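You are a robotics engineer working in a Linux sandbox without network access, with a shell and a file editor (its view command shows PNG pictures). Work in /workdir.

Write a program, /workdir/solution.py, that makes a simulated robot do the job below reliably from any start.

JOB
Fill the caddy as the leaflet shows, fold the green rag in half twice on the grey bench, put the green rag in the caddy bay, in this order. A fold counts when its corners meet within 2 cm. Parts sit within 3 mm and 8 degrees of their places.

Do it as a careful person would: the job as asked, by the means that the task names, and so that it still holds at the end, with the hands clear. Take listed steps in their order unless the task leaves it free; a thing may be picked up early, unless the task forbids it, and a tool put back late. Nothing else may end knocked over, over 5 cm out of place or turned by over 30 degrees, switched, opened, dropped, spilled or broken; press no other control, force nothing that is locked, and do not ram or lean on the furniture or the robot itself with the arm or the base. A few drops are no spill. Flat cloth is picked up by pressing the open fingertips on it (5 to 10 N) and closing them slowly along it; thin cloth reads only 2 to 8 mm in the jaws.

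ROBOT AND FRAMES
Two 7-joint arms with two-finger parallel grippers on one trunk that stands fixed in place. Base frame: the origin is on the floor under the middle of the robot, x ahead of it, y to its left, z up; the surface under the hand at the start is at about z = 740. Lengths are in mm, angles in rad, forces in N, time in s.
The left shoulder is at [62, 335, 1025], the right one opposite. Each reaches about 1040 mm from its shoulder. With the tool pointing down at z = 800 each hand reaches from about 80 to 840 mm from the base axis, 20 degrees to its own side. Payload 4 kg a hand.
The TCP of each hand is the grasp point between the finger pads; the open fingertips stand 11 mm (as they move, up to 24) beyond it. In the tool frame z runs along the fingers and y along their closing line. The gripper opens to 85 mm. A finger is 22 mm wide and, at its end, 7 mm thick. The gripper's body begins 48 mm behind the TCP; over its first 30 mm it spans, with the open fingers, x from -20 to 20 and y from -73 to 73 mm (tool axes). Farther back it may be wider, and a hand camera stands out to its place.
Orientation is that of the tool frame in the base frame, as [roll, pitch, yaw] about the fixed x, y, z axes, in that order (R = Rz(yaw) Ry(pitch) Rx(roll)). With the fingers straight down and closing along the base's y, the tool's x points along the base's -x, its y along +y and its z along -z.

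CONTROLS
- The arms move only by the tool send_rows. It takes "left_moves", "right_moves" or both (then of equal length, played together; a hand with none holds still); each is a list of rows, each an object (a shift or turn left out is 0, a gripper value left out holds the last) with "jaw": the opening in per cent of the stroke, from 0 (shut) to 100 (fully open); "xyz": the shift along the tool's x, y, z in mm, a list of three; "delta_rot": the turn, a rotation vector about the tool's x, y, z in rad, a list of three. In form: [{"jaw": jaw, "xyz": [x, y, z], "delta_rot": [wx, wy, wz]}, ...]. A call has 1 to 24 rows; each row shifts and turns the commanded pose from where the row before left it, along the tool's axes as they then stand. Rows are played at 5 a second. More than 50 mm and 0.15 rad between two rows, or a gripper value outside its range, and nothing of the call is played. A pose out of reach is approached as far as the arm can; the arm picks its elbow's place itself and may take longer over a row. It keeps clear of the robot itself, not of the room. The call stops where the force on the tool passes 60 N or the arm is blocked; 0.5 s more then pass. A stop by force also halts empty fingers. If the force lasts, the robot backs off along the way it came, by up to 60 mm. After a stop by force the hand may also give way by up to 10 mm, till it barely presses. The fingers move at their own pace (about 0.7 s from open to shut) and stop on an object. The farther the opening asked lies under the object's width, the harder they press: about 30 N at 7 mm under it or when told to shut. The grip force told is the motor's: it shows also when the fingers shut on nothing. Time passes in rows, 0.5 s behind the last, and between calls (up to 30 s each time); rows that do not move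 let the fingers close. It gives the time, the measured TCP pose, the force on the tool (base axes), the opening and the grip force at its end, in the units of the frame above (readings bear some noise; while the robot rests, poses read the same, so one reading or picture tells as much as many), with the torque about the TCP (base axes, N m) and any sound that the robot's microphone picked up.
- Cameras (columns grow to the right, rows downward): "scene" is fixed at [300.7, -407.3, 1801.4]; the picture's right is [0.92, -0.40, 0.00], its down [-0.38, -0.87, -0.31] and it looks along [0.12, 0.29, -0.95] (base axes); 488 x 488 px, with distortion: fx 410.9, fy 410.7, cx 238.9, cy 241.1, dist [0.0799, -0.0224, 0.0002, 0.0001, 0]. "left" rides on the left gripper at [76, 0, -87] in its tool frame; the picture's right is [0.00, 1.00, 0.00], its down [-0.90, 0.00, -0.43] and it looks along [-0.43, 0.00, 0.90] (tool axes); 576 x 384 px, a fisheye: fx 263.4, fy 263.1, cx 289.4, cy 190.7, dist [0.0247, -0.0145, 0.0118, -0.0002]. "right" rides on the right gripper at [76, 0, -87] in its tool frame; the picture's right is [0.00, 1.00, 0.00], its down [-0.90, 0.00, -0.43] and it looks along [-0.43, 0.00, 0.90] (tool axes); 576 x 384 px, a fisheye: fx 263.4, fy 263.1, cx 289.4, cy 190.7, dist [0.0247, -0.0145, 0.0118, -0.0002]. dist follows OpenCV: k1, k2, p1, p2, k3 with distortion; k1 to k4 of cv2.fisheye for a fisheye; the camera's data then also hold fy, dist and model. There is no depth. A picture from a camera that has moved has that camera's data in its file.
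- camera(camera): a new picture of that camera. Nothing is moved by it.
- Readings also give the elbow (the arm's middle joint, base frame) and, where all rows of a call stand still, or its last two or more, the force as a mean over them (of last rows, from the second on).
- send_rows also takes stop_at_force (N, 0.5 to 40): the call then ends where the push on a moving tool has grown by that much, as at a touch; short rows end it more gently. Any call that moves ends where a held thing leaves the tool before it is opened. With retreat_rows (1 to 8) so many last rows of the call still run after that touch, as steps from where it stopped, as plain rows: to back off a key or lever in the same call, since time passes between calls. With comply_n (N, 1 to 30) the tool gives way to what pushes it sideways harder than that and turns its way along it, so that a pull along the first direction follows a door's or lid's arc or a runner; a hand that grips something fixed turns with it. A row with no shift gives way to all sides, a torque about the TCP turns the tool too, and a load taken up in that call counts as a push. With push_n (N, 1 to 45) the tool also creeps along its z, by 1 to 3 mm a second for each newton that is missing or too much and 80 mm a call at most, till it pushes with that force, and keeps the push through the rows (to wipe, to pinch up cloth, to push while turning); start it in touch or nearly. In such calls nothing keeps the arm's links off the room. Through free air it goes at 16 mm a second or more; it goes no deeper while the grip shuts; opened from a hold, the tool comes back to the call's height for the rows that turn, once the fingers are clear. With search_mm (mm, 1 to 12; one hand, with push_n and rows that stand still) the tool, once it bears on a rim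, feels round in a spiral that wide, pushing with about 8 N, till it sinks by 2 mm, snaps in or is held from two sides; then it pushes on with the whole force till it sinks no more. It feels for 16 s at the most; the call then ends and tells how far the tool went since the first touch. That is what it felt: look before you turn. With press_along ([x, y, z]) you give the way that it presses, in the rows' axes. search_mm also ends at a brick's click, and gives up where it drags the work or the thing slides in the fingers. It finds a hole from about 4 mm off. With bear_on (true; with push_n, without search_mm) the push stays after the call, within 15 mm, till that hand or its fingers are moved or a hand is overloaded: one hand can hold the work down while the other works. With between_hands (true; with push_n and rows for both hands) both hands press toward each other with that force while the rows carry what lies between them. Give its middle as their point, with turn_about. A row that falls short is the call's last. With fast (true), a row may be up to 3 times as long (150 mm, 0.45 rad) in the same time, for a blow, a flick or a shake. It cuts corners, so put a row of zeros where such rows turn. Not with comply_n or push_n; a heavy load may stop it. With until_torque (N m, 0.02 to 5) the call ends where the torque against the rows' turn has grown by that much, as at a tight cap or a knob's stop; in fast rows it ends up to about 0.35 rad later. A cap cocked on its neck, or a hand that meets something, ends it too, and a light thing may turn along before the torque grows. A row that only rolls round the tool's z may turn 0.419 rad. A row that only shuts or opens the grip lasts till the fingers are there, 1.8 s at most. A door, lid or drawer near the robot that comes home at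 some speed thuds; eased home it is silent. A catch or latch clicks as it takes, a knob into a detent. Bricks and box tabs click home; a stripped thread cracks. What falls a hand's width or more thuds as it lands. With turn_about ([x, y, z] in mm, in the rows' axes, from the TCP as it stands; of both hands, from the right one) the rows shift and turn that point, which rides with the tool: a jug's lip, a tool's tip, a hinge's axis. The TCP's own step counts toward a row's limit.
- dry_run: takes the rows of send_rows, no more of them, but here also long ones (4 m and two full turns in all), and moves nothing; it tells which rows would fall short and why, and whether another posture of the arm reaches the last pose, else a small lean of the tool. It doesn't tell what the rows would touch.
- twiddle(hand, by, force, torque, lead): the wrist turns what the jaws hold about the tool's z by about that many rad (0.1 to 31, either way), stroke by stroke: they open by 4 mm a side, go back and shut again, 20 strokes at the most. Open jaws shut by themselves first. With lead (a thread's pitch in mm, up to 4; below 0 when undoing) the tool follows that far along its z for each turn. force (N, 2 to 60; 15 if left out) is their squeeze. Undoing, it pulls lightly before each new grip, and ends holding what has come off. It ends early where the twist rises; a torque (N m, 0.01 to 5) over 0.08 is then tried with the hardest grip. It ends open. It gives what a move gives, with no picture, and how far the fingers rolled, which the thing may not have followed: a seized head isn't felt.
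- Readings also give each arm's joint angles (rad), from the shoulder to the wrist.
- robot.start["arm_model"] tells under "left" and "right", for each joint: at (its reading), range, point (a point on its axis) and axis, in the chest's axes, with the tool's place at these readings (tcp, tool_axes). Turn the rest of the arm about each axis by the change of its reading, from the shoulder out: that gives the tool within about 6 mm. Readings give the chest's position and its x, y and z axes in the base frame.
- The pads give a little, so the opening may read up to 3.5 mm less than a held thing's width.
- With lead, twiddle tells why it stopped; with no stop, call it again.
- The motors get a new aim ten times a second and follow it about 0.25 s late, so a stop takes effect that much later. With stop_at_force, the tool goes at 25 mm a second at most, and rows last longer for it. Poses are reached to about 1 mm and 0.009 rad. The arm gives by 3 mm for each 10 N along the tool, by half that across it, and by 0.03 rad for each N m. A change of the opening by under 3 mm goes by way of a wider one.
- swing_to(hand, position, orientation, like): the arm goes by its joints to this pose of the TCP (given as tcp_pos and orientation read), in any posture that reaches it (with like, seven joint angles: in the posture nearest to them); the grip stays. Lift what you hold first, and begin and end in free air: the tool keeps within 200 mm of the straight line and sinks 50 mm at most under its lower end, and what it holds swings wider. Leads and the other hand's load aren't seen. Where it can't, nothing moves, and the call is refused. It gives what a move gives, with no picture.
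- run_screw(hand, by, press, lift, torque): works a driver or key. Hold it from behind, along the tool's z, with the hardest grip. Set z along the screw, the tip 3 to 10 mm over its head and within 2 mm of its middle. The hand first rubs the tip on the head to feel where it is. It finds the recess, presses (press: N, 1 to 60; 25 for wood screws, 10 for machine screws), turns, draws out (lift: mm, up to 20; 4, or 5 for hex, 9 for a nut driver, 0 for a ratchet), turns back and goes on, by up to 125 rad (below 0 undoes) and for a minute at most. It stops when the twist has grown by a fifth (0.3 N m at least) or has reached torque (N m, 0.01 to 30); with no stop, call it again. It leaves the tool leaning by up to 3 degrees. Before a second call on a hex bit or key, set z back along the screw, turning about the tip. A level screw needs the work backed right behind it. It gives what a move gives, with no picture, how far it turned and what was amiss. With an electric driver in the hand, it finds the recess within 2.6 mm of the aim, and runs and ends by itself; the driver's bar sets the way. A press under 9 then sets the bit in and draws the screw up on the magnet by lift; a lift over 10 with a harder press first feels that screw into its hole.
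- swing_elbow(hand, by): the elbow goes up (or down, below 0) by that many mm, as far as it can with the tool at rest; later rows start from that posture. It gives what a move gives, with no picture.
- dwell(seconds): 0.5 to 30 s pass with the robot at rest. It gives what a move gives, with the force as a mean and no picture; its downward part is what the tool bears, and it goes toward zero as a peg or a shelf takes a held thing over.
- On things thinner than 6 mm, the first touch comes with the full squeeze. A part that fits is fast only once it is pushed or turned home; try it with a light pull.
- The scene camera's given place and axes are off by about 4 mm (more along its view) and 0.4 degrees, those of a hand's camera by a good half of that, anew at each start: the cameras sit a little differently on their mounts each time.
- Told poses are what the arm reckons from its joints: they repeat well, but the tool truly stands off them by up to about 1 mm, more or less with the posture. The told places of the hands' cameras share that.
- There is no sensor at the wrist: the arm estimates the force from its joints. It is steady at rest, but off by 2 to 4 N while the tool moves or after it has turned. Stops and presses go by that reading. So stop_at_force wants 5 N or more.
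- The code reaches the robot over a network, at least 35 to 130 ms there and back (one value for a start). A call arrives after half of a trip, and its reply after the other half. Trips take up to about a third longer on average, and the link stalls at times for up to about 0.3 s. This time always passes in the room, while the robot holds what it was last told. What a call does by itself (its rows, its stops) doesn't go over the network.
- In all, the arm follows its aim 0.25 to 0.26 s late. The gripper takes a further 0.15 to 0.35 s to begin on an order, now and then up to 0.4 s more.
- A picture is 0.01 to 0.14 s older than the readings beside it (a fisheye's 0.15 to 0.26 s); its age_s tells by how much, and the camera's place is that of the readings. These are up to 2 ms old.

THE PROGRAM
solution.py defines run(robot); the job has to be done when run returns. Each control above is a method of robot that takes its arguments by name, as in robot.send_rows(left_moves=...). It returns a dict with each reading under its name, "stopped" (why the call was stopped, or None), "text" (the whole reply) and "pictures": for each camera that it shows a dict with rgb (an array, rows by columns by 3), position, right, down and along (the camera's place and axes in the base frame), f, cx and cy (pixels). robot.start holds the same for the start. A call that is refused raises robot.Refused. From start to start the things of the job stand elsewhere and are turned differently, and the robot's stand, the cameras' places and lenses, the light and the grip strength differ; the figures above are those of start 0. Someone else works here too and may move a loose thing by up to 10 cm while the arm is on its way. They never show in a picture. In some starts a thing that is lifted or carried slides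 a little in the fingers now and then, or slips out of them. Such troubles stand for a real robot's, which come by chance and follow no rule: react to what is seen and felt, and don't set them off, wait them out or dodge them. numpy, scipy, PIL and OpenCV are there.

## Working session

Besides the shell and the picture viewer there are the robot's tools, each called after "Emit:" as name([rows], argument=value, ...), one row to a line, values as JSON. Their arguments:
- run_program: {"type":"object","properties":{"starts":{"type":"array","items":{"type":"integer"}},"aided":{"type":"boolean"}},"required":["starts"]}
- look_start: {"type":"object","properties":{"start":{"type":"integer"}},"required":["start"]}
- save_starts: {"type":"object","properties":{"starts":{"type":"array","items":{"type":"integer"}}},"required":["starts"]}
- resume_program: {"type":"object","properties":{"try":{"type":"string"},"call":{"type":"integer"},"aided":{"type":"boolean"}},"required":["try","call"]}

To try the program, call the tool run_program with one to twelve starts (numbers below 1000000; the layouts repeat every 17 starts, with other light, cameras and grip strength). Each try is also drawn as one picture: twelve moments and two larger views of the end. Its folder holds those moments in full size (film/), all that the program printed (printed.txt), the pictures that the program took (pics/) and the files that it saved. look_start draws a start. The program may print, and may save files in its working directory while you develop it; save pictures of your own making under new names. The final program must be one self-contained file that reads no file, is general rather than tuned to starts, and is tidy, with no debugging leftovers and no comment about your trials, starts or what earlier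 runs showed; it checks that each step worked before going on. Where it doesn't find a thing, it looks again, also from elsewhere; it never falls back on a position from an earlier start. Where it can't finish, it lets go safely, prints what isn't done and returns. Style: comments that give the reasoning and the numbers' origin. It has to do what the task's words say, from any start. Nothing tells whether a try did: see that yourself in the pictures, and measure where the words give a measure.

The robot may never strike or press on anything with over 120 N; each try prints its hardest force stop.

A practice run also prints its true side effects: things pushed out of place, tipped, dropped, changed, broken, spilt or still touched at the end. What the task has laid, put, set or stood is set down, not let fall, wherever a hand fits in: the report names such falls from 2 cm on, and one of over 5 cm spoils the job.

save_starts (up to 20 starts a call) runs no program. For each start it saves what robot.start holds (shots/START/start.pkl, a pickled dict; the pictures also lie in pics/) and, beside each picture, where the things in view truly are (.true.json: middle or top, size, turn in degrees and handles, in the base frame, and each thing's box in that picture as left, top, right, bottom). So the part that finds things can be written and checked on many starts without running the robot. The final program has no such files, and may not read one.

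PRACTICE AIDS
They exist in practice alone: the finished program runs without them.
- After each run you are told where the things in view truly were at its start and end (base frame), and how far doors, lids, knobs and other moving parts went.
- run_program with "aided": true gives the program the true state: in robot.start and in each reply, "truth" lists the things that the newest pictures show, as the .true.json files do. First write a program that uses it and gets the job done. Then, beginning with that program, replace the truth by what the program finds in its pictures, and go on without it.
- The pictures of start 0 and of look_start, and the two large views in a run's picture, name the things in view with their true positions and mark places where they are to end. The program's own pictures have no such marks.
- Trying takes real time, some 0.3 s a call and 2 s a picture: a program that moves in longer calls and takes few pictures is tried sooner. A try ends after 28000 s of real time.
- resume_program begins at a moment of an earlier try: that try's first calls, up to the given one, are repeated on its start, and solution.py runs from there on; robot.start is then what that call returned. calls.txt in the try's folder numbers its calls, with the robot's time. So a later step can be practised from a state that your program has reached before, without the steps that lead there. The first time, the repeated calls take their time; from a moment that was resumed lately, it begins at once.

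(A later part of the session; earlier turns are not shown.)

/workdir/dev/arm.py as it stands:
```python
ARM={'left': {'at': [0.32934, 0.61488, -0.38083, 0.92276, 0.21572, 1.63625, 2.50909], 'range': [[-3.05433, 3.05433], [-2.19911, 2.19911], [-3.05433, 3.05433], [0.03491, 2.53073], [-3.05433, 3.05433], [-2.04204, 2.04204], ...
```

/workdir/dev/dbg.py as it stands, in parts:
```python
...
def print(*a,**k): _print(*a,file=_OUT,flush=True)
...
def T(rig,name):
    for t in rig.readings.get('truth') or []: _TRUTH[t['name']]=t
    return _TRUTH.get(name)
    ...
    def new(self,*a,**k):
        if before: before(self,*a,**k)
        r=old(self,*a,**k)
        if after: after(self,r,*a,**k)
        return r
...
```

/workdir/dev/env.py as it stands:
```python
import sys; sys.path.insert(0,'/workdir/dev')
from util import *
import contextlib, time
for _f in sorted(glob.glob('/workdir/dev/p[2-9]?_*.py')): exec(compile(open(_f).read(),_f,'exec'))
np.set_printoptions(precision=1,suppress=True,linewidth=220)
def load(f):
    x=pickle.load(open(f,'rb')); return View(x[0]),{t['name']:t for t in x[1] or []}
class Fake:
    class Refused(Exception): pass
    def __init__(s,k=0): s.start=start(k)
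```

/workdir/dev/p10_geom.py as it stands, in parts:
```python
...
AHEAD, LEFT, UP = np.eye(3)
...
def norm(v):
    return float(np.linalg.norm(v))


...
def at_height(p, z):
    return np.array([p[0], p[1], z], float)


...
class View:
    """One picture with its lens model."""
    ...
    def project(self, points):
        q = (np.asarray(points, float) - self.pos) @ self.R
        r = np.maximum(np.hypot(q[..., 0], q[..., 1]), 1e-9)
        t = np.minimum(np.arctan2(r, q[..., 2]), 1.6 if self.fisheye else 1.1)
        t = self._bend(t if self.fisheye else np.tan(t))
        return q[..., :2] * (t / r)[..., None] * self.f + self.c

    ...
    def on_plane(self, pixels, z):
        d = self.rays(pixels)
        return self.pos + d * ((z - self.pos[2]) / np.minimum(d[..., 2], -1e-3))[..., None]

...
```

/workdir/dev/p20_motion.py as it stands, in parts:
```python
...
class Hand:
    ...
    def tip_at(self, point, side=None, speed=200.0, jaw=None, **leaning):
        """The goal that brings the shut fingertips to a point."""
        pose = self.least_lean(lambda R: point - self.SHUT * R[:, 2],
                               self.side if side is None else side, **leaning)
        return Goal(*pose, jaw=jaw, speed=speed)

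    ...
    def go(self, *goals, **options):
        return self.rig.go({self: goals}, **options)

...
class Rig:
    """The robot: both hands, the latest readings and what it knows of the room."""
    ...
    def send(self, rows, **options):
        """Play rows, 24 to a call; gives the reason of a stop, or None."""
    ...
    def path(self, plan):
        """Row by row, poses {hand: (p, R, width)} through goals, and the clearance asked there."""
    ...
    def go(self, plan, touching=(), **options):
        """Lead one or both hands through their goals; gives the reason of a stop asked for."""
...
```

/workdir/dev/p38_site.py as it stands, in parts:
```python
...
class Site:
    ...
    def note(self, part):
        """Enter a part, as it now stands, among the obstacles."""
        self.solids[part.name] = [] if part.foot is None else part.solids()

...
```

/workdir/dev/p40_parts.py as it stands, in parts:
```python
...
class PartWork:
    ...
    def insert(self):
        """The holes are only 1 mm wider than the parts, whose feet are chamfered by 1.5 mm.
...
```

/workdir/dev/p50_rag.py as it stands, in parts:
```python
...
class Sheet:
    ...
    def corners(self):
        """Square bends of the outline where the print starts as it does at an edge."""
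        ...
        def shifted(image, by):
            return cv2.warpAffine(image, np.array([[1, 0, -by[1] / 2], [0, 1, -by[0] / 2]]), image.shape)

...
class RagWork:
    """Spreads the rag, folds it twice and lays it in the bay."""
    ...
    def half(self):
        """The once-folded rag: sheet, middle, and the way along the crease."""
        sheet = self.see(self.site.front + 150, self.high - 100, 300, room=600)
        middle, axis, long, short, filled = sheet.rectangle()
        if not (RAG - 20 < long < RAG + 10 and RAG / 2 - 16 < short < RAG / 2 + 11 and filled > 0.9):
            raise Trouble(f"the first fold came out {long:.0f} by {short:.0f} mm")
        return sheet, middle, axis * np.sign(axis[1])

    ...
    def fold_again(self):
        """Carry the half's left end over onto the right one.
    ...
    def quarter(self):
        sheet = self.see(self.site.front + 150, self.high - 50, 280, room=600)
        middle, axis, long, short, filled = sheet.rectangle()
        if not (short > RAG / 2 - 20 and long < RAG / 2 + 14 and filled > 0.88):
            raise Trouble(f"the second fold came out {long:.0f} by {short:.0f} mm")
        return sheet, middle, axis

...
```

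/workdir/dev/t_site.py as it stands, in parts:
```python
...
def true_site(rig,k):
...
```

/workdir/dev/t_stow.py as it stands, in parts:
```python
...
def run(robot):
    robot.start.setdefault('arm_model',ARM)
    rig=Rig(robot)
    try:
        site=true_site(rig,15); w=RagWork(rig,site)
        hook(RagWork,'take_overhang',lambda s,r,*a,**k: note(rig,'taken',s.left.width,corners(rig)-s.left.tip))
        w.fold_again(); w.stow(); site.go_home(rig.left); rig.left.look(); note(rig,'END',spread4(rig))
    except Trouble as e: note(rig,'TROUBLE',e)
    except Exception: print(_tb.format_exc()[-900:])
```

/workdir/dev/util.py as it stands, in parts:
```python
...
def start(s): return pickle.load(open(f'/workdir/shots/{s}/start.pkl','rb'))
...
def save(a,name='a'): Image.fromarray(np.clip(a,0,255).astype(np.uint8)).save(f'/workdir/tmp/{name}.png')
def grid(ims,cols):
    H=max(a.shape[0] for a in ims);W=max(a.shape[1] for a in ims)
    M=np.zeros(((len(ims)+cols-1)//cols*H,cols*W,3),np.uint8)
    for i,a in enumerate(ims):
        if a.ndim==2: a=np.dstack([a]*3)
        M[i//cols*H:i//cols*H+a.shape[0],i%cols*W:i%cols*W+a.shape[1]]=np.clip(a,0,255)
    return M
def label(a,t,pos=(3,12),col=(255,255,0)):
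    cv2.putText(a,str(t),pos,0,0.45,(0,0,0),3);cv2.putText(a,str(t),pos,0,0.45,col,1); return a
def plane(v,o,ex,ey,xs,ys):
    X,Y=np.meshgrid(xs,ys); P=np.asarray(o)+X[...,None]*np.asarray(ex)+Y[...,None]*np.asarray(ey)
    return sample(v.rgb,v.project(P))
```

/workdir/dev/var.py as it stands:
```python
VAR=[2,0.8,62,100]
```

View /workdir/tmp/a.png

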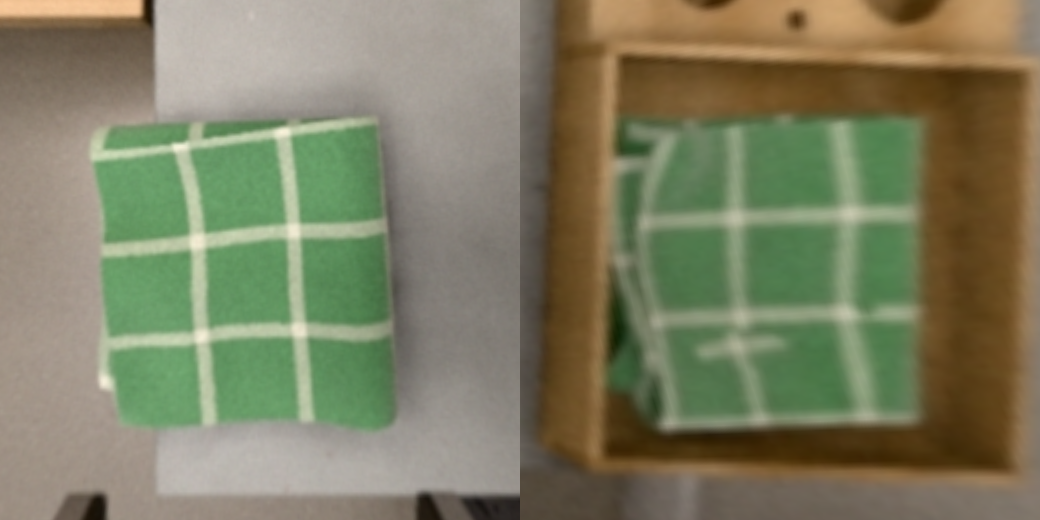

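```bash
cd /workdir/tmp; cat > q.py <<'E'
import sys; sys.path.insert(0,'/workdir/dev')
from env import *
# q.py run:k ... rectified view of the rag with its true corners
ims=[]
for a in sys.argv[1:]:
    run,ks=a.split(':')
    for k in ks.split(','):
        f=sorted(glob.glob(f'/workdir/runs/{run}/v*.pkl'))[int(k)-(int(k)>0)]; pic,tr,rd=pickle.load(open(f,'rb')); v=View(pic,rd['mount']); t={x['name']:x for x in tr}['green rag']
        C=np.array(t['corners']); c=C.mean(0); c[2]=t['centre'][2]+3; r=max(110,np.abs(C-c)[:,:2].max()+25); st=np.linspace(-r,r,380)
        im=plane(v,c,-LEFT,-AHEAD,st,st).copy()
        for i,p in enumerate(t['own_corners']):
            q=v.on_plane(v.project(np.array(p)),c[2])-c; cv2.circle(im,(int((r-q[1])/r*190),int((r-q[0])/r*190)),3,[(255,0,0),(0,0,255),(255,0,255),(0,0,0)][i],-1)
        ims.append(label(im,run+' '+os.path.basename(f)[:8]))
save(grid(ims,min(len(ims),3)))
E
python q.py 046_start15:1,2,3; python - <<'E'
from PIL import Image
a=Image.open('/workdir/tmp/a.png'); f=Image.open('/workdir/runs/046_start15/film.png').convert('RGB'); print(f.size)
b=Image.new('RGB',(1140,380+400)); b.paste(a,(0,0)); b.paste(f.crop((0,540,1280,1000)).resize((1140,410)),(0,380)); b.save('/workdir/tmp/a.png')
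E
```

```text
(1280, 1000)
```

View /workdir/tmp/a.png

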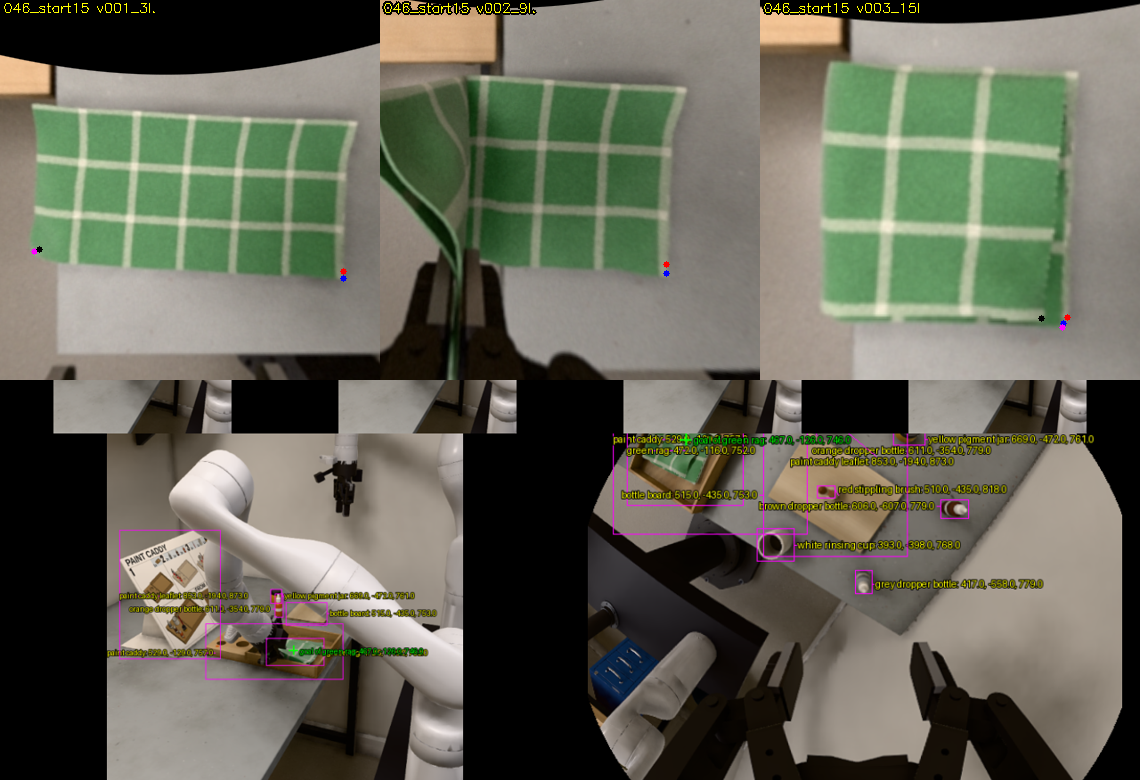

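```bash
cd /workdir/tmp; cat > tr.py <<'E'
import json,sys,numpy as np
tip=None
for l in open(f'/workdir/runs/{sys.argv[1]}/log.jsonl'):
    r=json.loads(l); t=[x for x in r.get('truth') or [] if x['name']=='green rag']
    if 'left_tcp_pos' not in r or not t or not int(sys.argv[2])<=r['n']<=int(sys.argv[3]): continue
    from scipy.spatial.transform import Rotation as R
    M=R.from_euler('xyz',r['left_orientation']).as_matrix(); p=np.array(r['left_tcp_pos'])+24.5*M[:,2]; c=np.array(t[0]['own_corners'])
    print(r['n'],r['control'][:4],p.round().astype(int).tolist(),'w',r['left_gripper_width'],'top',int(t[0]['top_z']-740),'d',np.linalg.norm(c-p,axis=1).round().astype(int).tolist(),str((c-p).round().astype(int).tolist()).replace(' ',''))
E
python tr.py 046_start15 1 30; python tr.py 045_start15 1 30 | cut -c1-150 | sed -n 4,30p
```

```text
1 send [463, 450, 928] w 60.4 top 15 d [252, 245, 236, 232] [[-28,-168,-187],[-32,-164,-180],[-12,129,-197],[-9,124,-196]]
2 dwel [463, 450, 927] w 60.4 top 15 d [252, 245, 235, 232] [[-28,-168,-186],[-32,-164,-179],[-12,129,-196],[-9,124,-195]]
4 send [510, 559, 732] w 80.4 top 15 d [288, 285, 62, 58] [[-75,-277,9],[-79,-273,16],[-59,20,-1],[-56,15,0]]
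5 send [510, 554, 746] w 3.6 top 22 d [279, 276, 67, 63] [[-76,-269,-5],[-79,-265,2],[-59,30,11],[-58,23,5]]
6 send [510, 554, 746] w 3.6 top 22 d [279, 276, 67, 63] [[-76,-269,-5],[-79,-265,2],[-59,30,11],[-58,23,5]]
7 send [512, 586, 846] w 2.7 top 132 d [204, 199, 67, 60] [[-70,-161,-105],[-73,-157,-99],[-62,7,26],[-59,7,11]]
8 dwel [512, 586, 845] w 2.7 top 131 d [204, 199, 67, 60] [[-70,-161,-104],[-73,-157,-98],[-62,6,26],[-59,6,12]]
10 send [501, 459, 759] w 2.7 top 37 d [70, 68, 66, 59] [[-59,-33,-18],[-61,-29,-10],[-62,-21,8],[-58,-12,2]]
11 send [501, 459, 759] w 12.8 top 35 d [70, 69, 66, 60] [[-59,-33,-18],[-61,-29,-11],[-61,-25,-2],[-58,-15,-3]]
12 send [500, 429, 844] w 12.8 top 16 d [118, 118, 114, 112] [[-58,-3,-103],[-61,0,-101],[-61,2,-96],[-56,14,-96]]
13 send [462, 499, 908] w 60.0 top 16 d [183, 181, 175, 170] [[-20,-73,-167],[-23,-70,-165],[-23,-68,-160],[-18,-56,-160]]
14 dwel [462, 499, 907] w 60.0 top 16 d [182, 180, 174, 169] [[-20,-73,-166],[-23,-70,-164],[-23,-68,-159],[-18,-56,-159]]
16 send [517, 556, 734] w 80.4 top 16 d [150, 149, 148, 135] [[-75,-130,7],[-78,-127,9],[-78,-125,14],[-73,-113,14]]
17 send [517, 554, 745] w 6.0 top 26 d [144, 143, 141, 125] [[-71,-126,-4],[-73,-123,-2],[-72,-122,1],[-65,-107,2]]
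18 send [517, 554, 745] w 6.0 top 26 d [144, 143, 141, 125] [[-71,-126,-4],[-73,-123,-2],[-72,-122,1],[-65,-107,2]]
19 send [516, 551, 1041] w 3.6 top 329 d [144, 145, 145, 120] [[-46,30,-133],[-45,24,-135],[-46,14,-136],[-52,4,-108]]
20 send [464, -191, 1041] w 3.6 top 343 d [144, 145, 145, 122] [[-8,-5,-144],[-1,-9,-145],[-4,-19,-144],[-9,-12,-121]]
21 send [460, -253, 884] w 3.6 top 173 d [145, 145, 146, 121] [[-43,7,-138],[-36,1,-141],[-40,-10,-140],[-39,-8,-115]]
22 dwel [460, -253, 884] w 3.6 top 173 d [144, 146, 145, 122] [[-43,9,-138],[-36,3,-142],[-39,-7,-140],[-38,-4,-116]]
23 send [470, -69, 763] w 3.6 top 41 d [142, 143, 142, 120] [[-67,-123,-16],[-60,-129,-12],[-62,-127,-10],[-62,-102,-11]]
24 send [471, -69, 765] w 12.1 top 45 d [141, 143, 141, 121] [[-68,-122,-18],[-61,-129,-14],[-63,-126,-11],[-64,-102,-13]]
25 send [474, -46, 785] w 15.6 top 43 d [166, 168, 165, 140] [[-71,-145,-38],[-65,-151,-34],[-66,-148,-31],[-67,-119,-33]]
5 send [502, 553, 745] w 4.4 top 24 d [278, 275, 61, 54] [[-68,-269,-4],[-71,-265,2],[-51,30,15],[-49,21,9]]
6 send [502, 553, 745] w 4.4 top 24 d [278, 275, 61, 54] [[-68,-269,-4],[-71,-265,2],[-51,30,15],[-49,21,9]]
7 send [471, 594, 1028] w 2.7 top 316 d [283, 273, 60, 51] [[-49,26,-278],[-63,18,-266],[-53,2,28],[-50,2,11]]
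8 send [470, 327, 780] w 2.4 top 60 d [270, 266, 59, 52] [[-58,258,-54],[-69,251,-54],[-53,-20,18],[-50,-11,9]]
9 send [470, 317, 768] w 2.4 top 47 d [271, 268, 59, 52] [[-59,263,-33],[-70,256,-35],[-52,-23,17],[-50,-10,9]]
10 send [471, 412, 853] w 2.7 top 141 d [214, 213, 60, 51] [[-60,168,-118],[-71,161,-120],[-53,-1,28],[-50,2,12]]
11 dwel [471, 412, 853] w 2.7 top 140 d [214, 213, 60, 51] [[-60,168,-118],[-71,161,-120],[-54,1,27],[-50,2,11]]
13 send [455, 551, 759] w 2.4 top 41 d [61, 66, 61, 53] [[-44,33,-27],[-55,25,-28],[-54,24,13],[-51,12,5]]
14 send [455, 551, 758] w 12.4 top 32 d [61, 66, 62, 55] [[-44,33,-25],[-55,25,-27],[-58,21,-6],[-52,17,-8]]
15 send [455, 582, 843] w 12.4 top 25 d [118, 124, 117, 113] [[-44,2,-109],[-55,-6,-111],[-59,-10,-100],[-51,-13,-100]]
16 send [462, 501, 908] w 60.9 top 25 d [199, 201, 191, 187] [[-51,83,-174],[-62,75,-176],[-66,71,-165],[-58,68,-165]]
17 dwel [462, 501, 908] w 60.9 top 25 d [199, 201, 191, 187] [[-51,83,-174],[-62,75,-176],[-66,71,-165],[-58,68,-165]]
19 send [446, 565, 726] w 80.8 top 25 d [41, 48, 53, 46] [[-35,19,8],[-46,11,6],[-50,7,17],[-42,4,17]]
20 send [447, 555, 744] w 8.8 top 26 d [47, 50, 57, 49] [[-35,26,18],[-44,24,3],[-53,17,13],[-46,14,11]]
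21 send [447, 555, 744] w 8.8 top 26 d [47, 50, 57, 49] [[-35,26,18],[-44,24,3],[-53,17,13],[-46,14,11]]
22 send [446, 554, 1042] w 4.4 top 335 d [46, 49, 57, 49] [[-32,-1,33],[-40,12,24],[-50,-11,24],[-43,-8,20]]
23 send [484, -150, 1037] w 4.4 top 337 d [46, 46, 59, 49] [[20,7,40],[31,-4,33],[40,22,36],[34,17,30]]
24 send [485, -209, 889] w 4.4 top 183 d [46, 47, 60, 49] [[31,-2,34],[37,-14,25],[54,8,25],[44,5,21]]
25 dwel [485, -209, 889] w 4.4 top 183 d [46, 47, 60, 49] [[31,-1,34],[37,-14,25],[54,8,25],[44,5,21]]
26 send [489, -81, 766] w 4.4 top 49 d [47, 48, 57, 49] [[33,24,23],[41,11,22],[47,32,-5],[45,19,7]]
27 send [488, -83, 769] w 12.4 top 50 d [47, 48, 59, 51] [[32,30,17],[43,16,16],[50,32,-6],[46,22,3]]
28 send [492, -49, 851] w 13.3 top 30 d [95, 92, 107, 104] [[26,10,-91],[38,-8,-84],[48,4,-96],[43,-2,-95]]
29 swin [492, -50, 851] w 13.3 top 30 d [95, 92, 107, 104] [[26,11,-91],[38,-7,-84],[48,5,-96],[43,-1,-95]]
30 send [460, 222, 1031] w 85.2 top 30 d [381, 390, 392, 395] [[58,-261,-271],[70,-279,-264],[80,-267,-276],[75,-273,-275]]
```

```bash
cd /workdir/runs; grep -h -o "HALF.*" 02[5-9]*/out.txt 03*/out.txt | sort | uniq -c | cut -c1-150; grep "held\|off \|QUARTER\|taken" 03[2-7]*/out.txt | cut -c1-170
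```

```text
      1 HALF top-bottom [[-1, 20], [0, 15]]
      1 HALF top-bottom [[-3, -3], [-8, -6]] z [2, 1, 1, 1] [297.6 144.9   0.9]
      1 HALF top-bottom [[-9, 3], [-22, 18]] z [1, 5, 5, 1] [294.7 143.7   0.9]
      1 HALF top-bottom [[16, -18], [-8, -20]] z [1, 1, 1, 1] [306.4 147.5   0.9]
      2 HALF top-bottom [[4, -2], [8, -5]] z [1, 9, 1, 1] [295.9 146.1   1. ]
      1 HALF top-bottom [[4, -2], [8, -5]] z [1, 9, 1, 1] [295.9 146.7   0.9]
      1 HALF top-bottom [[4, -2], [8, -5]] z [1, 9, 1, 1] [296.  146.8   0.9]
      1 HALF top-bottom [[4, -2], [8, -5]] z [1, 9, 1, 1] [296. 146.   1.]
      2 HALF top-bottom [[4, -4], [3, -5]] z [1, 8, -9, -8] [298.1 145.7   0.9]
      1 HALF top-bottom [[4, -4], [3, -5]] z [1, 8, -9, -8] [298.2 146.    0.9]
032_start15/out.txt:[9 v1 t=233] held 2.0 moved-fixed [76, -133, 28] max 179 x [50, 26, -42, -34] y [-85, -48, 69, 64] z [22, 37, 1, 1]
032_start15/out.txt:[11 v1 t=237] off moved-fixed [75, -133, 30] max 179 x [50, 24, -42, -34] y [-85, -48, 69, 64] z [24, 38, 1, 1]
032_start15/out.txt:[14 v2 t=241] QUARTER [156.  154.1   0.9] moved-fixed [75, -133, 30] max 179 x [50, 24, -42, -34] y [-85, -48, 69, 64] z [24, 38, 1, 1]
033_start15/out.txt:[24 v2 t=270] held 2.7 moved-fixed [-6, -17, -10] max 25 x [-2, -5, 0, 6] y [-10, -6, 4, 14] z [1, 8, 15, 14]
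033_start15/out.txt:[26 v2 t=273] off moved-fixed [-5, -16, -8] max 23 x [0, -4, 2, 4] y [-10, -7, 3, 13] z [1, 7, 13, 12]
033_start15/out.txt:[29 v3 t=277] QUARTER [157.  144.2   0.9] moved-fixed [-5, -16, -8] max 23 x [0, -4, 2, 4] y [-10, -7, 3, 13] z [1, 7, 13, 12]
033_start15/out.txt:[39 v3 t=302] held 4.1 moved-fixed [5, -58, 0] max 68 x [0, 4, 4, -8] y [-33, -26, 24, 34] z [8, 7, 8, 7]
033_start15/out.txt:[41 v3 t=306] off moved-fixed [5, -58, 0] max 68 x [0, 4, 4, -8] y [-33, -26, 24, 34] z [8, 7, 8, 7]
034_start15/out.txt:[12 v1 t=274] held 2.7 moved-fixed [-6, -2, -12] max 12 x [-2, -5, 1, 5] y [-2, 0, -4, 6] z [1, 6, 16, 15]
034_start15/out.txt:[14 v1 t=279] off moved-fixed [-4, -2, -6] max 10 x [0, -4, 1, 4] y [-2, 1, -4, 6] z [1, 3, 8, 8]
034_start15/out.txt:[20 v2 t=291] QUARTER [150.9 149.3   0.9] moved-fixed [-4, -2, -6] max 10 x [0, -4, 1, 3] y [-2, 1, -4, 6] z [1, 3, 7, 8]
034_start15/out.txt:[29 v2 t=314] held 2.4 moved-fixed [2, -9, -3] max 36 x [2, -1, 4, -6] y [-2, -7, -13, 22] z [7, 9, 12, 10]
034_start15/out.txt:[31 v2 t=318] off moved-fixed [2, -8, -3] max 36 x [3, 0, 4, -6] y [-1, -7, -13, 22] z [7, 9, 12, 10]
036_start15/out.txt:[7 v4 t=295] QUARTER [149.6 139.3   0.9] moved-fixed [-4, -2, -6] max 10 x [0, -4, 1, 3] y [-2, 1, -4, 6] z [1, 3, 7, 8]
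036_start15/out.txt:[12 v4 t=305] taken max 25 x [1, -3, 1, 2] y [-5, -3, -8, 17] z [1, 3, 6, 6] [433.2 280.2 744. ]
036_start15/out.txt:[17 v4 t=319] held 3.2 moved-fixed [-3, 3, -4] max 25 x [0, -4, -6, 8] y [8, -5, -12, 9] z [7, 9, 11, 13]
036_start15/out.txt:[19 v4 t=323] off moved-fixed [-2, 4, -4] max 24 x [1, -3, -5, 8] y [9, -4, -12, 8] z [7, 9, 11, 13]
037_start15/out.txt:[7 v4 t=294] QUARTER [149.3 139.2   0.9] moved-fixed [-4, -2, -6] max 10 x [0, -4, 1, 3] y [-2, 1, -4, 6] z [1, 3, 7, 8]
037_start15/out.txt:[12 v4 t=304] taken max 17 x [0, -4, 1, 2] y [-4, -2, -6, 11] z [1, 3, 6, 7] [446.8 270.8 744.2]
037_start15/out.txt:[16 v4 t=317] held 3.2 moved-fixed [7, 12, -18] max 30 x [7, 0, -7, 0] y [12, 0, -16, 4] z [7, 7, 20, 29]
037_start15/out.txt:[18 v4 t=321] off moved-fixed [7, 16, -14] max 34 x [6, 0, -6, 0] y [14, 2, -18, 2] z [7, 7, 17, 26]
```

```bash
cd /workdir/dev; cat > t_drag.py <<'E'
LAST,BROLL,ACROSS,DRAW=VAR[:4]
def drag(w,p,by,push,width=0,side=0.0):
    left=w.left; rig=w.rig
    left.go(left.shifted(UP*max(800-left.tip[2],1),jaw=width),left.tip_at(at_height(p,790),side),left.tip_at(at_height(p,757),side,speed=80),touching=['bench','bay'])
    c0=corners(rig); o0=np.array(T(rig,'green rag')['corners'])
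    n=int(norm(by)/3)+1
    rig.send({left:[{}]*3},push_n=push); z=left.tip[2]; t0=left.tip
    rig.send({left:[{'xyz':(left.R.T@by/n).tolist()}]*n+[{}]},push_n=push); t1=left.tip
    left.go(left.shifted(30*UP,60),touching=['bench','bay'])
    S=lambda a:str(np.round(a).astype(int).tolist()).replace(' ','')
    note(rig,'drag at',S(p[:2]),'by',S((t1-t0)[:2]),'N',push,'w',width,'z %.1f'%(z-740),'moved',S((corners(rig)-c0)[:,:2]),'z',S(corners(rig)[:,2]-740),'top',T(rig,'green rag')['top_z']-740)
def run(robot):
    robot.start.setdefault('arm_model',ARM)
    rig=Rig(robot)
    try:
        site=true_site(rig,15); w=RagWork(rig,site); w.half()
        note(rig,corners(rig).tolist())
        drag(w,np.array([465,320,740.]),-10*AHEAD,4)
        drag(w,np.array([550,320,740.]),10*AHEAD,4)
        drag(w,np.array([475,320,740.]),-10*LEFT,4)
        drag(w,np.array([480,510,740.]),10*LEFT,4)
        drag(w,np.array([480,400,740.]),-10*LEFT,8)
        drag(w,np.array([470,510,740.]),-10*AHEAD,4,30)
        drag(w,np.array([470,510,740.]),10*AHEAD,4,30)
        w.half(); note(rig,corners(rig).tolist())
        w.fold_again(); w.quarter(); c=corners(rig).mean(0)
        drag(w,c+[35,35,0],-10*LEFT,4)
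        drag(w,c+[35,35,0],-10*AHEAD,4)
        drag(w,c+[60,75,0],10*LEFT,4)
        drag(w,c+[35,35,0],-10*LEFT,8)
        w.quarter()
    except Trouble as e: note(rig,'TROUBLE',e)
    except Exception: print(_tb.format_exc()[-900:])
E
./var.sh "[8,0.8,62,100]" p30_sight.py p35_things.py p38_site.py p50_rag.py dbg_rag.py t_site.py t_drag.py
```

```text
(no output)
```

Emit:
resume_program(try="033_start15", call=101, aided=true)

```text
start 15: the program ran to its end; ended at 358 s after 70 calls; force stops 0; side effects: none; picture: runs/047_start15/film.png
truly, at the start (base frame, mm): paint caddy middle [530.0, -130.0, 757.0], turned 178.0 degrees; orange dropper bottle middle [611.0, -354.0, 779.0], turned 115.0 degrees; brown dropper bottle middle [606.0, -607.0, 779.0], turned 170.0 degrees; grey dropper bottle middle [417.0, -558.0, 779.0], turned 130.0 degrees; yellow pigment jar middle [669.0, -472.0, 761.0], turned -139.0 degrees; white rinsing cup middle [393.0, -398.0, 768.0], turned 77.0 degrees; red stippling brush middle [510.0, -435.0, 818.0], turned -90.0 degrees; green rag middle [539.0, 184.0, 759.0], its own corners [[556.0, 240.0, 746.0], [454.0, 213.0, 743.0], [617.0, 201.0, 762.0], [638.0, 213.0, 741.0]], 25% lying open; grey bench top [775.0, -70.0, 740.0], turned -90.0 degrees; caddy bay top [468.0, -128.0, 746.0], turned 178.0 degrees; bottle board middle [515.0, -435.0, 753.0], turned -90.0 degrees; paint caddy leaflet middle [853.0, -194.0, 873.0], turned -90.0 degrees
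truly, at the end (base frame, mm): paint caddy middle [530.0, -130.0, 757.0], turned 178.0 degrees; orange dropper bottle middle [611.0, -354.0, 779.0], turned 115.0 degrees; brown dropper bottle middle [606.0, -607.0, 779.0], turned 170.0 degrees; grey dropper bottle middle [417.0, -558.0, 779.0], turned 130.0 degrees; yellow pigment jar middle [669.0, -472.0, 761.0], turned -139.0 degrees; white rinsing cup middle [393.0, -398.0, 768.0], turned 77.0 degrees; red stippling brush middle [510.0, -435.0, 818.0], turned -90.0 degrees; green rag middle [511.0, 491.0, 744.0], its own corners [[444.0, 419.0, 741.0], [442.0, 421.0, 743.0], [440.0, 420.0, 747.0], [438.0, 432.0, 746.0]], 27% lying open; grey bench top [775.0, -70.0, 740.0], turned -90.0 degrees; caddy bay top [468.0, -128.0, 746.0], turned 178.0 degrees; bottle board middle [515.0, -435.0, 753.0], turned -90.0 degrees; rusty roadside barrier middle [705.0, 763.0, 752.0], turned -86.0 degrees
```

```bash
cd /workdir; d=$(ls -d runs/* | tail -1); cat $d/out.txt | cut -c1-250
```

```text
[3 v1 t=257] HALF top-bottom [[4, -4], [3, -5]] z [1, 8, -9, -8] [298.  145.7   0.9]
[3 v1 t=257] [[435.0, 282.0, 741.0], [431.0, 286.0, 748.0], [451.0, 579.0, 731.0], [454.0, 574.0, 732.0]]
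[7 v1 t=263] drag at [465,320] by [-10,0] N 4 w 0 z 15.5 moved [[0,0],[0,0],[0,0],[0,0]] z [1,8,-9,-8] top 15.0
[11 v1 t=270] drag at [550,320] by [10,0] N 4 w 0 z 16.5 moved [[0,0],[0,0],[0,0],[0,0]] z [1,8,-9,-8] top 15.0
[15 v1 t=276] drag at [475,320] by [0,-10] N 4 w 0 z 15.0 moved [[0,0],[0,0],[0,0],[0,0]] z [1,8,-9,-8] top 15.0
[19 v1 t=282] drag at [480,510] by [-1,9] N 4 w 0 z 15.6 moved [[0,0],[0,0],[0,0],[0,0]] z [1,8,-9,-8] top 15.0
[23 v1 t=289] drag at [480,400] by [0,-10] N 8 w 0 z 9.4 moved [[0,0],[0,0],[0,0],[0,0]] z [1,8,-9,-8] top 15.0
[27 v1 t=295] drag at [470,510] by [-10,0] N 4 w 30 z 16.4 moved [[0,0],[0,0],[0,0],[0,0]] z [1,8,-9,-8] top 15.0
[31 v1 t=301] drag at [470,510] by [10,0] N 4 w 30 z 13.9 moved [[0,0],[0,0],[0,0],[0,0]] z [1,8,-9,-8] top 15.0
[35 v2 t=305] HALF top-bottom [[4, -4], [3, -5]] z [1, 8, -9, -8] [298.1 145.8   0.9]
[35 v2 t=305] [[435.0, 282.0, 741.0], [431.0, 286.0, 748.0], [451.0, 579.0, 731.0], [454.0, 574.0, 732.0]]
[38 v3 t=307] HALF top-bottom [[4, -4], [3, -5]] z [1, 8, -9, -8] [298.3 145.7   0.9]
FREE [437.6 433.9 740. ] [439.9 431.2 740. ] [[443.0, 425.0, 741.0], [439.0, 429.0, 747.0], [449.0, 590.0, 871.0], [452.0, 591.0, 856.0]]
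[45 v4 t=324] held 2.7 moved-fixed [1, -10, -18] max 17 x [1, 0, -2, 1] y [-6, -4, 0, 10] z [1, 9, 26, 21]
[47 v4 t=327] off moved-fixed [0, -6, -6] max 12 x [1, -1, -3, 2] y [-4, -2, -3, 8] z [1, 3, 7, 8]
[50 v5 t=331] QUARTER [151.5 147.6   0.9] moved-fixed [0, -6, -6] max 12 x [1, -1, -3, 2] y [-4, -2, -3, 8] z [1, 3, 7, 8]
[54 v5 t=338] drag at [477,465] by [0,-10] N 4 w 0 z 15.0 moved [[0,-1],[0,-1],[0,-1],[-3,-2]] z [1,3,7,7] top 16.0
[58 v5 t=343] drag at [477,465] by [-10,0] N 4 w 0 z 14.7 moved [[0,0],[0,0],[0,1],[-4,2]] z [1,3,7,6] top 14.0
[62 v5 t=349] drag at [502,505] by [0,10] N 4 w 0 z 14.9 moved [[0,0],[0,0],[0,0],[0,0]] z [1,3,7,6] top 14.0
[66 v5 t=355] drag at [477,465] by [1,-10] N 8 w 0 z 10.8 moved [[1,-6],[1,-6],[1,-7],[1,-6]] z [1,3,7,6] top 14.0
[70 v6 t=358] QUARTER [150.4 147.7   0.9] moved-fixed [4, -6, -4] max 14 x [3, 1, -1, -3] y [-4, -2, -3, 9] z [1, 3, 7, 6]
```

```bash
cd /workdir/dev; cat > t_drag.py <<'E'
LAST,BROLL,ACROSS,DRAW=VAR[:4]
def drag(w,p,by,z,push=0,width=0,side=0.0):
    left=w.left; rig=w.rig
    left.go(left.shifted(UP*max(790-left.tip[2],1),jaw=width),left.tip_at(at_height(p,780),side),touching=['bench','bay'])
    c0=corners(rig); f0=left.force
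    left.go(left.tip_at(at_height(p,740+z),side,speed=60),touching=['bench','bay'])
    n=int(norm(by)/3)+1; o={'push_n':push} if push else {}
    rig.send({left:[{}]*3},**o); z=left.tip[2]; t0=left.tip; f=left.force-f0
    rig.send({left:[{'xyz':(left.R.T@by/n).tolist()}]*n+[{}]},**o); t1=left.tip
    left.go(left.shifted(30*UP,60),touching=['bench','bay'])
    S=lambda a:str(np.round(a).astype(int).tolist()).replace(' ','')
    note(rig,'drag at',S(p[:2]),'by',S((t1-t0)[:2]),'N',push,'w',width,'z %.1f f %.1f'%(z-740,f[2]),'moved',S((corners(rig)-c0)[:,:2]),'z',S(corners(rig)[:,2]-740),'top',T(rig,'green rag')['top_z']-740)
def run(robot):
    robot.start.setdefault('arm_model',ARM)
    rig=Rig(robot)
    try:
        site=true_site(rig,15); w=RagWork(rig,site); w.half()
        for z,push in ((5,0),(3,0),(2,5)):
            drag(w,np.array([465,320,740.]),-10*AHEAD,z,push)
            drag(w,np.array([545,320,740.]),10*AHEAD,z,push)
            drag(w,np.array([475,320,740.]),-10*LEFT,z,push)
            drag(w,np.array([480,510,740.]),10*LEFT,z,push)
        w.half(); note(rig,corners(rig).tolist())
        w.fold_again(); w.quarter()
        for z,push in ((11,0),(8,0),(5,5)):
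            drag(w,corners(rig).mean(0)+[35,30,0],-10*LEFT,z,push)
            drag(w,corners(rig).mean(0)+[60,75,0],10*LEFT,z,push)
        w.quarter()
    except Trouble as e: note(rig,'TROUBLE',e)
    except Exception: print(_tb.format_exc()[-900:])
E
./var.sh "[8,0.8,62,100]" p30_sight.py p35_things.py p38_site.py p50_rag.py dbg_rag.py t_site.py t_drag.py
python - <<'E'
import pickle,glob,json,numpy as np
L=pickle.load(open('/workdir/tmp/lay.pkl','rb'))
known={'paint caddy','orange dropper bottle','brown dropper bottle','grey dropper bottle','yellow pigment jar','white rinsing cup','red stippling brush','green rag','grey bench','caddy bay','paint caddy leaflet','bottle board'}
for s in range(17):
    b=L[s]['grey bench']; c=b.get('top',b.get('centre')); F,H=c[0]-415,c[1]+620
    print(s,[(n,int(t.get('centre',t.get('top'))[0]-F),int(t.get('centre',t.get('top'))[1]-H),int(t.get('centre',t.get('top'))[2]),t.get('size')) for n,t in L[s].items() if n not in known])
E
```

```text
0 [('orange t-shirt', 612, -122, 784, None), ('rusty roadside barrier', 345, 213, 752, [144.0, 36.0, 24.0]), ('orange pigment tin', 465, 243, 749, [41.0, 41.0, 19.0])]
1 [('orange t-shirt', 612, -122, 784, None), ('rusty roadside barrier', 345, 213, 752, [144.0, 36.0, 24.0]), ('orange pigment tin', 465, 242, 749, [41.0, 41.0, 19.0])]
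2 [('orange t-shirt', 612, -122, 784, None), ('rusty roadside barrier', 345, 213, 752, [144.0, 36.0, 24.0]), ('orange pigment tin', 465, 242, 749, [41.0, 41.0, 19.0])]
3 [('orange t-shirt', 612, -122, 784, None), ('rusty roadside barrier', 345, 213, 752, [144.0, 36.0, 24.0]), ('orange pigment tin', 465, 243, 749, [41.0, 41.0, 19.0])]
4 [('orange t-shirt', 612, -122, 784, None), ('rusty roadside barrier', 345, 213, 752, [144.0, 36.0, 24.0])]
5 [('orange t-shirt', 612, -122, 784, None), ('rusty roadside barrier', 345, 213, 752, [144.0, 36.0, 24.0]), ('orange pigment tin', 465, 242, 749, [41.0, 41.0, 19.0])]
6 [('orange t-shirt', 612, -122, 784, None), ('rusty roadside barrier', 345, 213, 752, [144.0, 36.0, 24.0]), ('orange pigment tin', 465, 243, 749, [41.0, 41.0, 19.0])]
7 [('orange t-shirt', 612, -122, 784, None), ('rusty roadside barrier', 345, 213, 752, [144.0, 36.0, 24.0]), ('orange pigment tin', 465, 243, 749, [41.0, 41.0, 19.0]), ('mailer leaflet', 731, 228, 873, [420.0, 193.0, 265.0])]
8 [('orange t-shirt', 612, -122, 784, None), ('rusty roadside barrier', 345, 213, 752, [144.0, 36.0, 24.0]), ('orange pigment tin', 465, 243, 749, [41.0, 41.0, 19.0])]
9 [('orange t-shirt', 612, -122, 784, None), ('rusty roadside barrier', 345, 213, 752, [144.0, 36.0, 24.0]), ('orange pigment tin', 465, 243, 749, [41.0, 41.0, 19.0])]
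10 [('rusty roadside barrier', 345, 213, 752, [144.0, 36.0, 24.0])]
11 [('rusty roadside barrier', 345, 213, 752, [144.0, 36.0, 24.0])]
12 [('rusty roadside barrier', 345, 213, 752, [144.0, 36.0, 24.0])]
13 [('orange t-shirt', 612, -122, 784, None), ('rusty roadside barrier', 345, 213, 752, [144.0, 36.0, 24.0]), ('orange pigment tin', 465, 242, 749, [41.0, 41.0, 19.0])]
14 [('rusty roadside barrier', 345, 213, 752, [144.0, 36.0, 24.0])]
15 [('orange t-shirt', 612, -122, 784, None), ('rusty roadside barrier', 345, 213, 752, [144.0, 36.0, 24.0]), ('orange pigment tin', 465, 243, 749, [41.0, 41.0, 19.0])]
16 [('rusty roadside barrier', 345, 213, 752, [144.0, 36.0, 24.0])]
```

Emit:
resume_program(try="033_start15", call=101, aided=true)

```text
start 15: the program ran to its end; ended at 419 s after 116 calls; force stops 0; side effects: none; picture: runs/048_start15/film.png
truly, at the start (base frame, mm): paint caddy middle [530.0, -130.0, 757.0], turned 178.0 degrees; orange dropper bottle middle [611.0, -354.0, 779.0], turned 115.0 degrees; brown dropper bottle middle [606.0, -607.0, 779.0], turned 170.0 degrees; grey dropper bottle middle [417.0, -558.0, 779.0], turned 130.0 degrees; yellow pigment jar middle [669.0, -472.0, 761.0], turned -139.0 degrees; white rinsing cup middle [393.0, -398.0, 768.0], turned 77.0 degrees; red stippling brush middle [510.0, -435.0, 818.0], turned -90.0 degrees; green rag middle [539.0, 184.0, 759.0], its own corners [[556.0, 240.0, 746.0], [454.0, 213.0, 743.0], [617.0, 201.0, 762.0], [638.0, 213.0, 741.0]], 25% lying open; grey bench top [775.0, -70.0, 740.0], turned -90.0 degrees; caddy bay top [468.0, -128.0, 746.0], turned 178.0 degrees; bottle board middle [515.0, -435.0, 753.0], turned -90.0 degrees; paint caddy leaflet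 middle [853.0, -194.0, 873.0], turned -90.0 degrees
truly, at the end (base frame, mm): paint caddy middle [530.0, -130.0, 757.0], turned 178.0 degrees; orange dropper bottle middle [611.0, -354.0, 779.0], turned 115.0 degrees; brown dropper bottle middle [606.0, -607.0, 779.0], turned 170.0 degrees; grey dropper bottle middle [417.0, -558.0, 779.0], turned 130.0 degrees; yellow pigment jar middle [669.0, -472.0, 761.0], turned -139.0 degrees; white rinsing cup middle [393.0, -398.0, 768.0], turned 77.0 degrees; red stippling brush middle [510.0, -435.0, 818.0], turned -90.0 degrees; green rag middle [506.0, 467.0, 744.0], its own corners [[437.0, 413.0, 741.0], [436.0, 414.0, 742.0], [429.0, 391.0, 742.0], [427.0, 402.0, 743.0]], 28% lying open; grey bench top [775.0, -70.0, 740.0], turned -90.0 degrees; caddy bay top [468.0, -128.0, 746.0], turned 178.0 degrees; bottle board middle [515.0, -435.0, 753.0], turned -90.0 degrees; rusty roadside barrier middle [705.0, 763.0, 752.0], turned -86.0 degrees
```

```bash
cd /workdir; d=$(ls -d runs/* | tail -1); cat $d/out.txt | cut -c1-250
```

```text
[3 v1 t=257] HALF top-bottom [[4, -4], [3, -5]] z [1, 8, -9, -8] [297.9 145.6   0.9]
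[8 v1 t=265] drag at [465,320] by [-10,0] N 0 w 0 z 4.3 f 0.8 moved [[-5,1],[-8,1],[0,1],[0,0]] z [1,6,-9,-8] top 17.0
[13 v1 t=271] drag at [545,320] by [9,0] N 0 w 0 z 5.1 f -0.1 moved [[2,0],[6,-1],[0,-1],[0,0]] z [1,7,-9,-8] top 13.0
[18 v1 t=278] drag at [475,320] by [1,-9] N 0 w 0 z 4.5 f 0.5 moved [[0,0],[0,0],[0,0],[0,0]] z [1,7,-9,-8] top 14.0
[23 v1 t=285] drag at [480,510] by [0,10] N 0 w 0 z 5.8 f 0.2 moved [[0,0],[0,0],[0,0],[0,0]] z [1,7,-9,-8] top 14.0
[28 v1 t=292] drag at [465,320] by [-10,1] N 0 w 0 z 3.1 f 1.4 moved [[-11,2],[-11,2],[1,1],[1,0]] z [1,7,-9,-8] top 14.0
[33 v1 t=299] drag at [545,320] by [10,0] N 0 w 0 z 3.3 f 1.2 moved [[0,0],[1,0],[0,0],[0,0]] z [1,7,-9,-8] top 14.0
[38 v1 t=305] drag at [475,320] by [0,-9] N 0 w 0 z 3.5 f 0.8 moved [[0,0],[0,0],[0,0],[0,0]] z [1,7,-9,-8] top 14.0
[43 v1 t=314] drag at [480,510] by [0,10] N 0 w 0 z 2.5 f 1.1 moved [[-2,9],[-3,9],[0,3],[1,6]] z [1,7,-19,-18] top 11.0
[48 v1 t=321] drag at [465,320] by [-9,0] N 5 w 0 z 2.3 f 3.0 moved [[-10,1],[-9,2],[1,1],[1,1]] z [1,6,-18,-17] top 12.0
[53 v1 t=328] drag at [545,320] by [9,0] N 5 w 0 z 2.0 f 2.9 moved [[10,-3],[10,-4],[-1,-1],[-1,-1]] z [1,7,-14,-14] top 9.0
[58 v1 t=335] drag at [475,320] by [0,-9] N 5 w 0 z 1.9 f 4.9 moved [[1,-10],[1,-9],[-2,-5],[-2,-5]] z [1,7,-7,-7] top 10.0
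[63 v1 t=343] drag at [480,510] by [1,10] N 5 w 0 z 2.2 f 3.6 moved [[-2,12],[-2,12],[3,4],[3,5]] z [1,7,-20,-20] top 10.0
[67 v2 t=347] HALF top-bottom [[2, -4], [4, -2]] z [1, 7, -20, -20] [287.1 146.9   0.9]
[67 v2 t=347] [[418.0, 294.0, 741.0], [416.0, 298.0, 747.0], [453.0, 582.0, 720.0], [457.0, 580.0, 720.0]]
[70 v3 t=349] HALF top-bottom [[2, -4], [4, -2]] z [1, 7, -20, -20] [286.6 146.8   0.9]
FREE [435.2 447.3 740. ] [434.8 436.2 740. ] [[439.0, 439.0, 741.0], [436.0, 443.0, 746.0], [479.0, 608.0, 878.0], [482.0, 624.0, 854.0]]
[77 v4 t=366] held 4.8 moved-fixed [-19, -30, -38] max 58 x [-9, -10, 11, 8] y [-16, -14, -8, 38] z [1, 8, 40, 45]
[79 v4 t=374] off moved-fixed [8, 17, -5] max 24 x [5, 4, -3, -5] y [8, 9, -14, -3] z [1, 2, 2, 11]
[82 v5 t=377] QUARTER [158.1 149.    0.9] moved-fixed [8, 17, -2] max 24 x [5, 4, -3, -5] y [8, 9, -14, -3] z [1, 2, 2, 4]
[87 v5 t=384] drag at [466,438] by [1,-10] N 0 w 0 z 11.9 f 0.0 moved [[0,0],[0,0],[0,0],[0,0]] z [1,2,2,4] top 20.0
[92 v5 t=391] drag at [491,483] by [0,9] N 0 w 0 z 11.4 f -0.3 moved [[0,0],[0,0],[0,0],[0,0]] z [1,2,2,4] top 20.0
[97 v5 t=397] drag at [466,438] by [0,-10] N 0 w 0 z 8.0 f -1.1 moved [[0,0],[0,0],[0,0],[0,0]] z [1,2,2,3] top 20.0
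[102 v5 t=403] drag at [491,483] by [0,10] N 0 w 0 z 8.0 f -0.4 moved [[0,0],[0,0],[0,0],[0,0]] z [1,2,2,3] top 20.0
[107 v5 t=409] drag at [466,438] by [0,-10] N 5 w 0 z 4.7 f 2.5 moved [[0,-11],[1,-12],[1,-12],[1,-12]] z [1,2,2,4] top 20.0
[112 v5 t=415] drag at [492,471] by [0,9] N 5 w 0 z 3.4 f 3.1 moved [[1,8],[0,9],[0,9],[0,9]] z [1,2,2,3] top 20.0
[116 v6 t=419] QUARTER [158.3 149.3   0.9] moved-fixed [8, 17, -1] max 24 x [5, 4, -3, -5] y [8, 9, -14, -3] z [1, 2, 2, 3]
```

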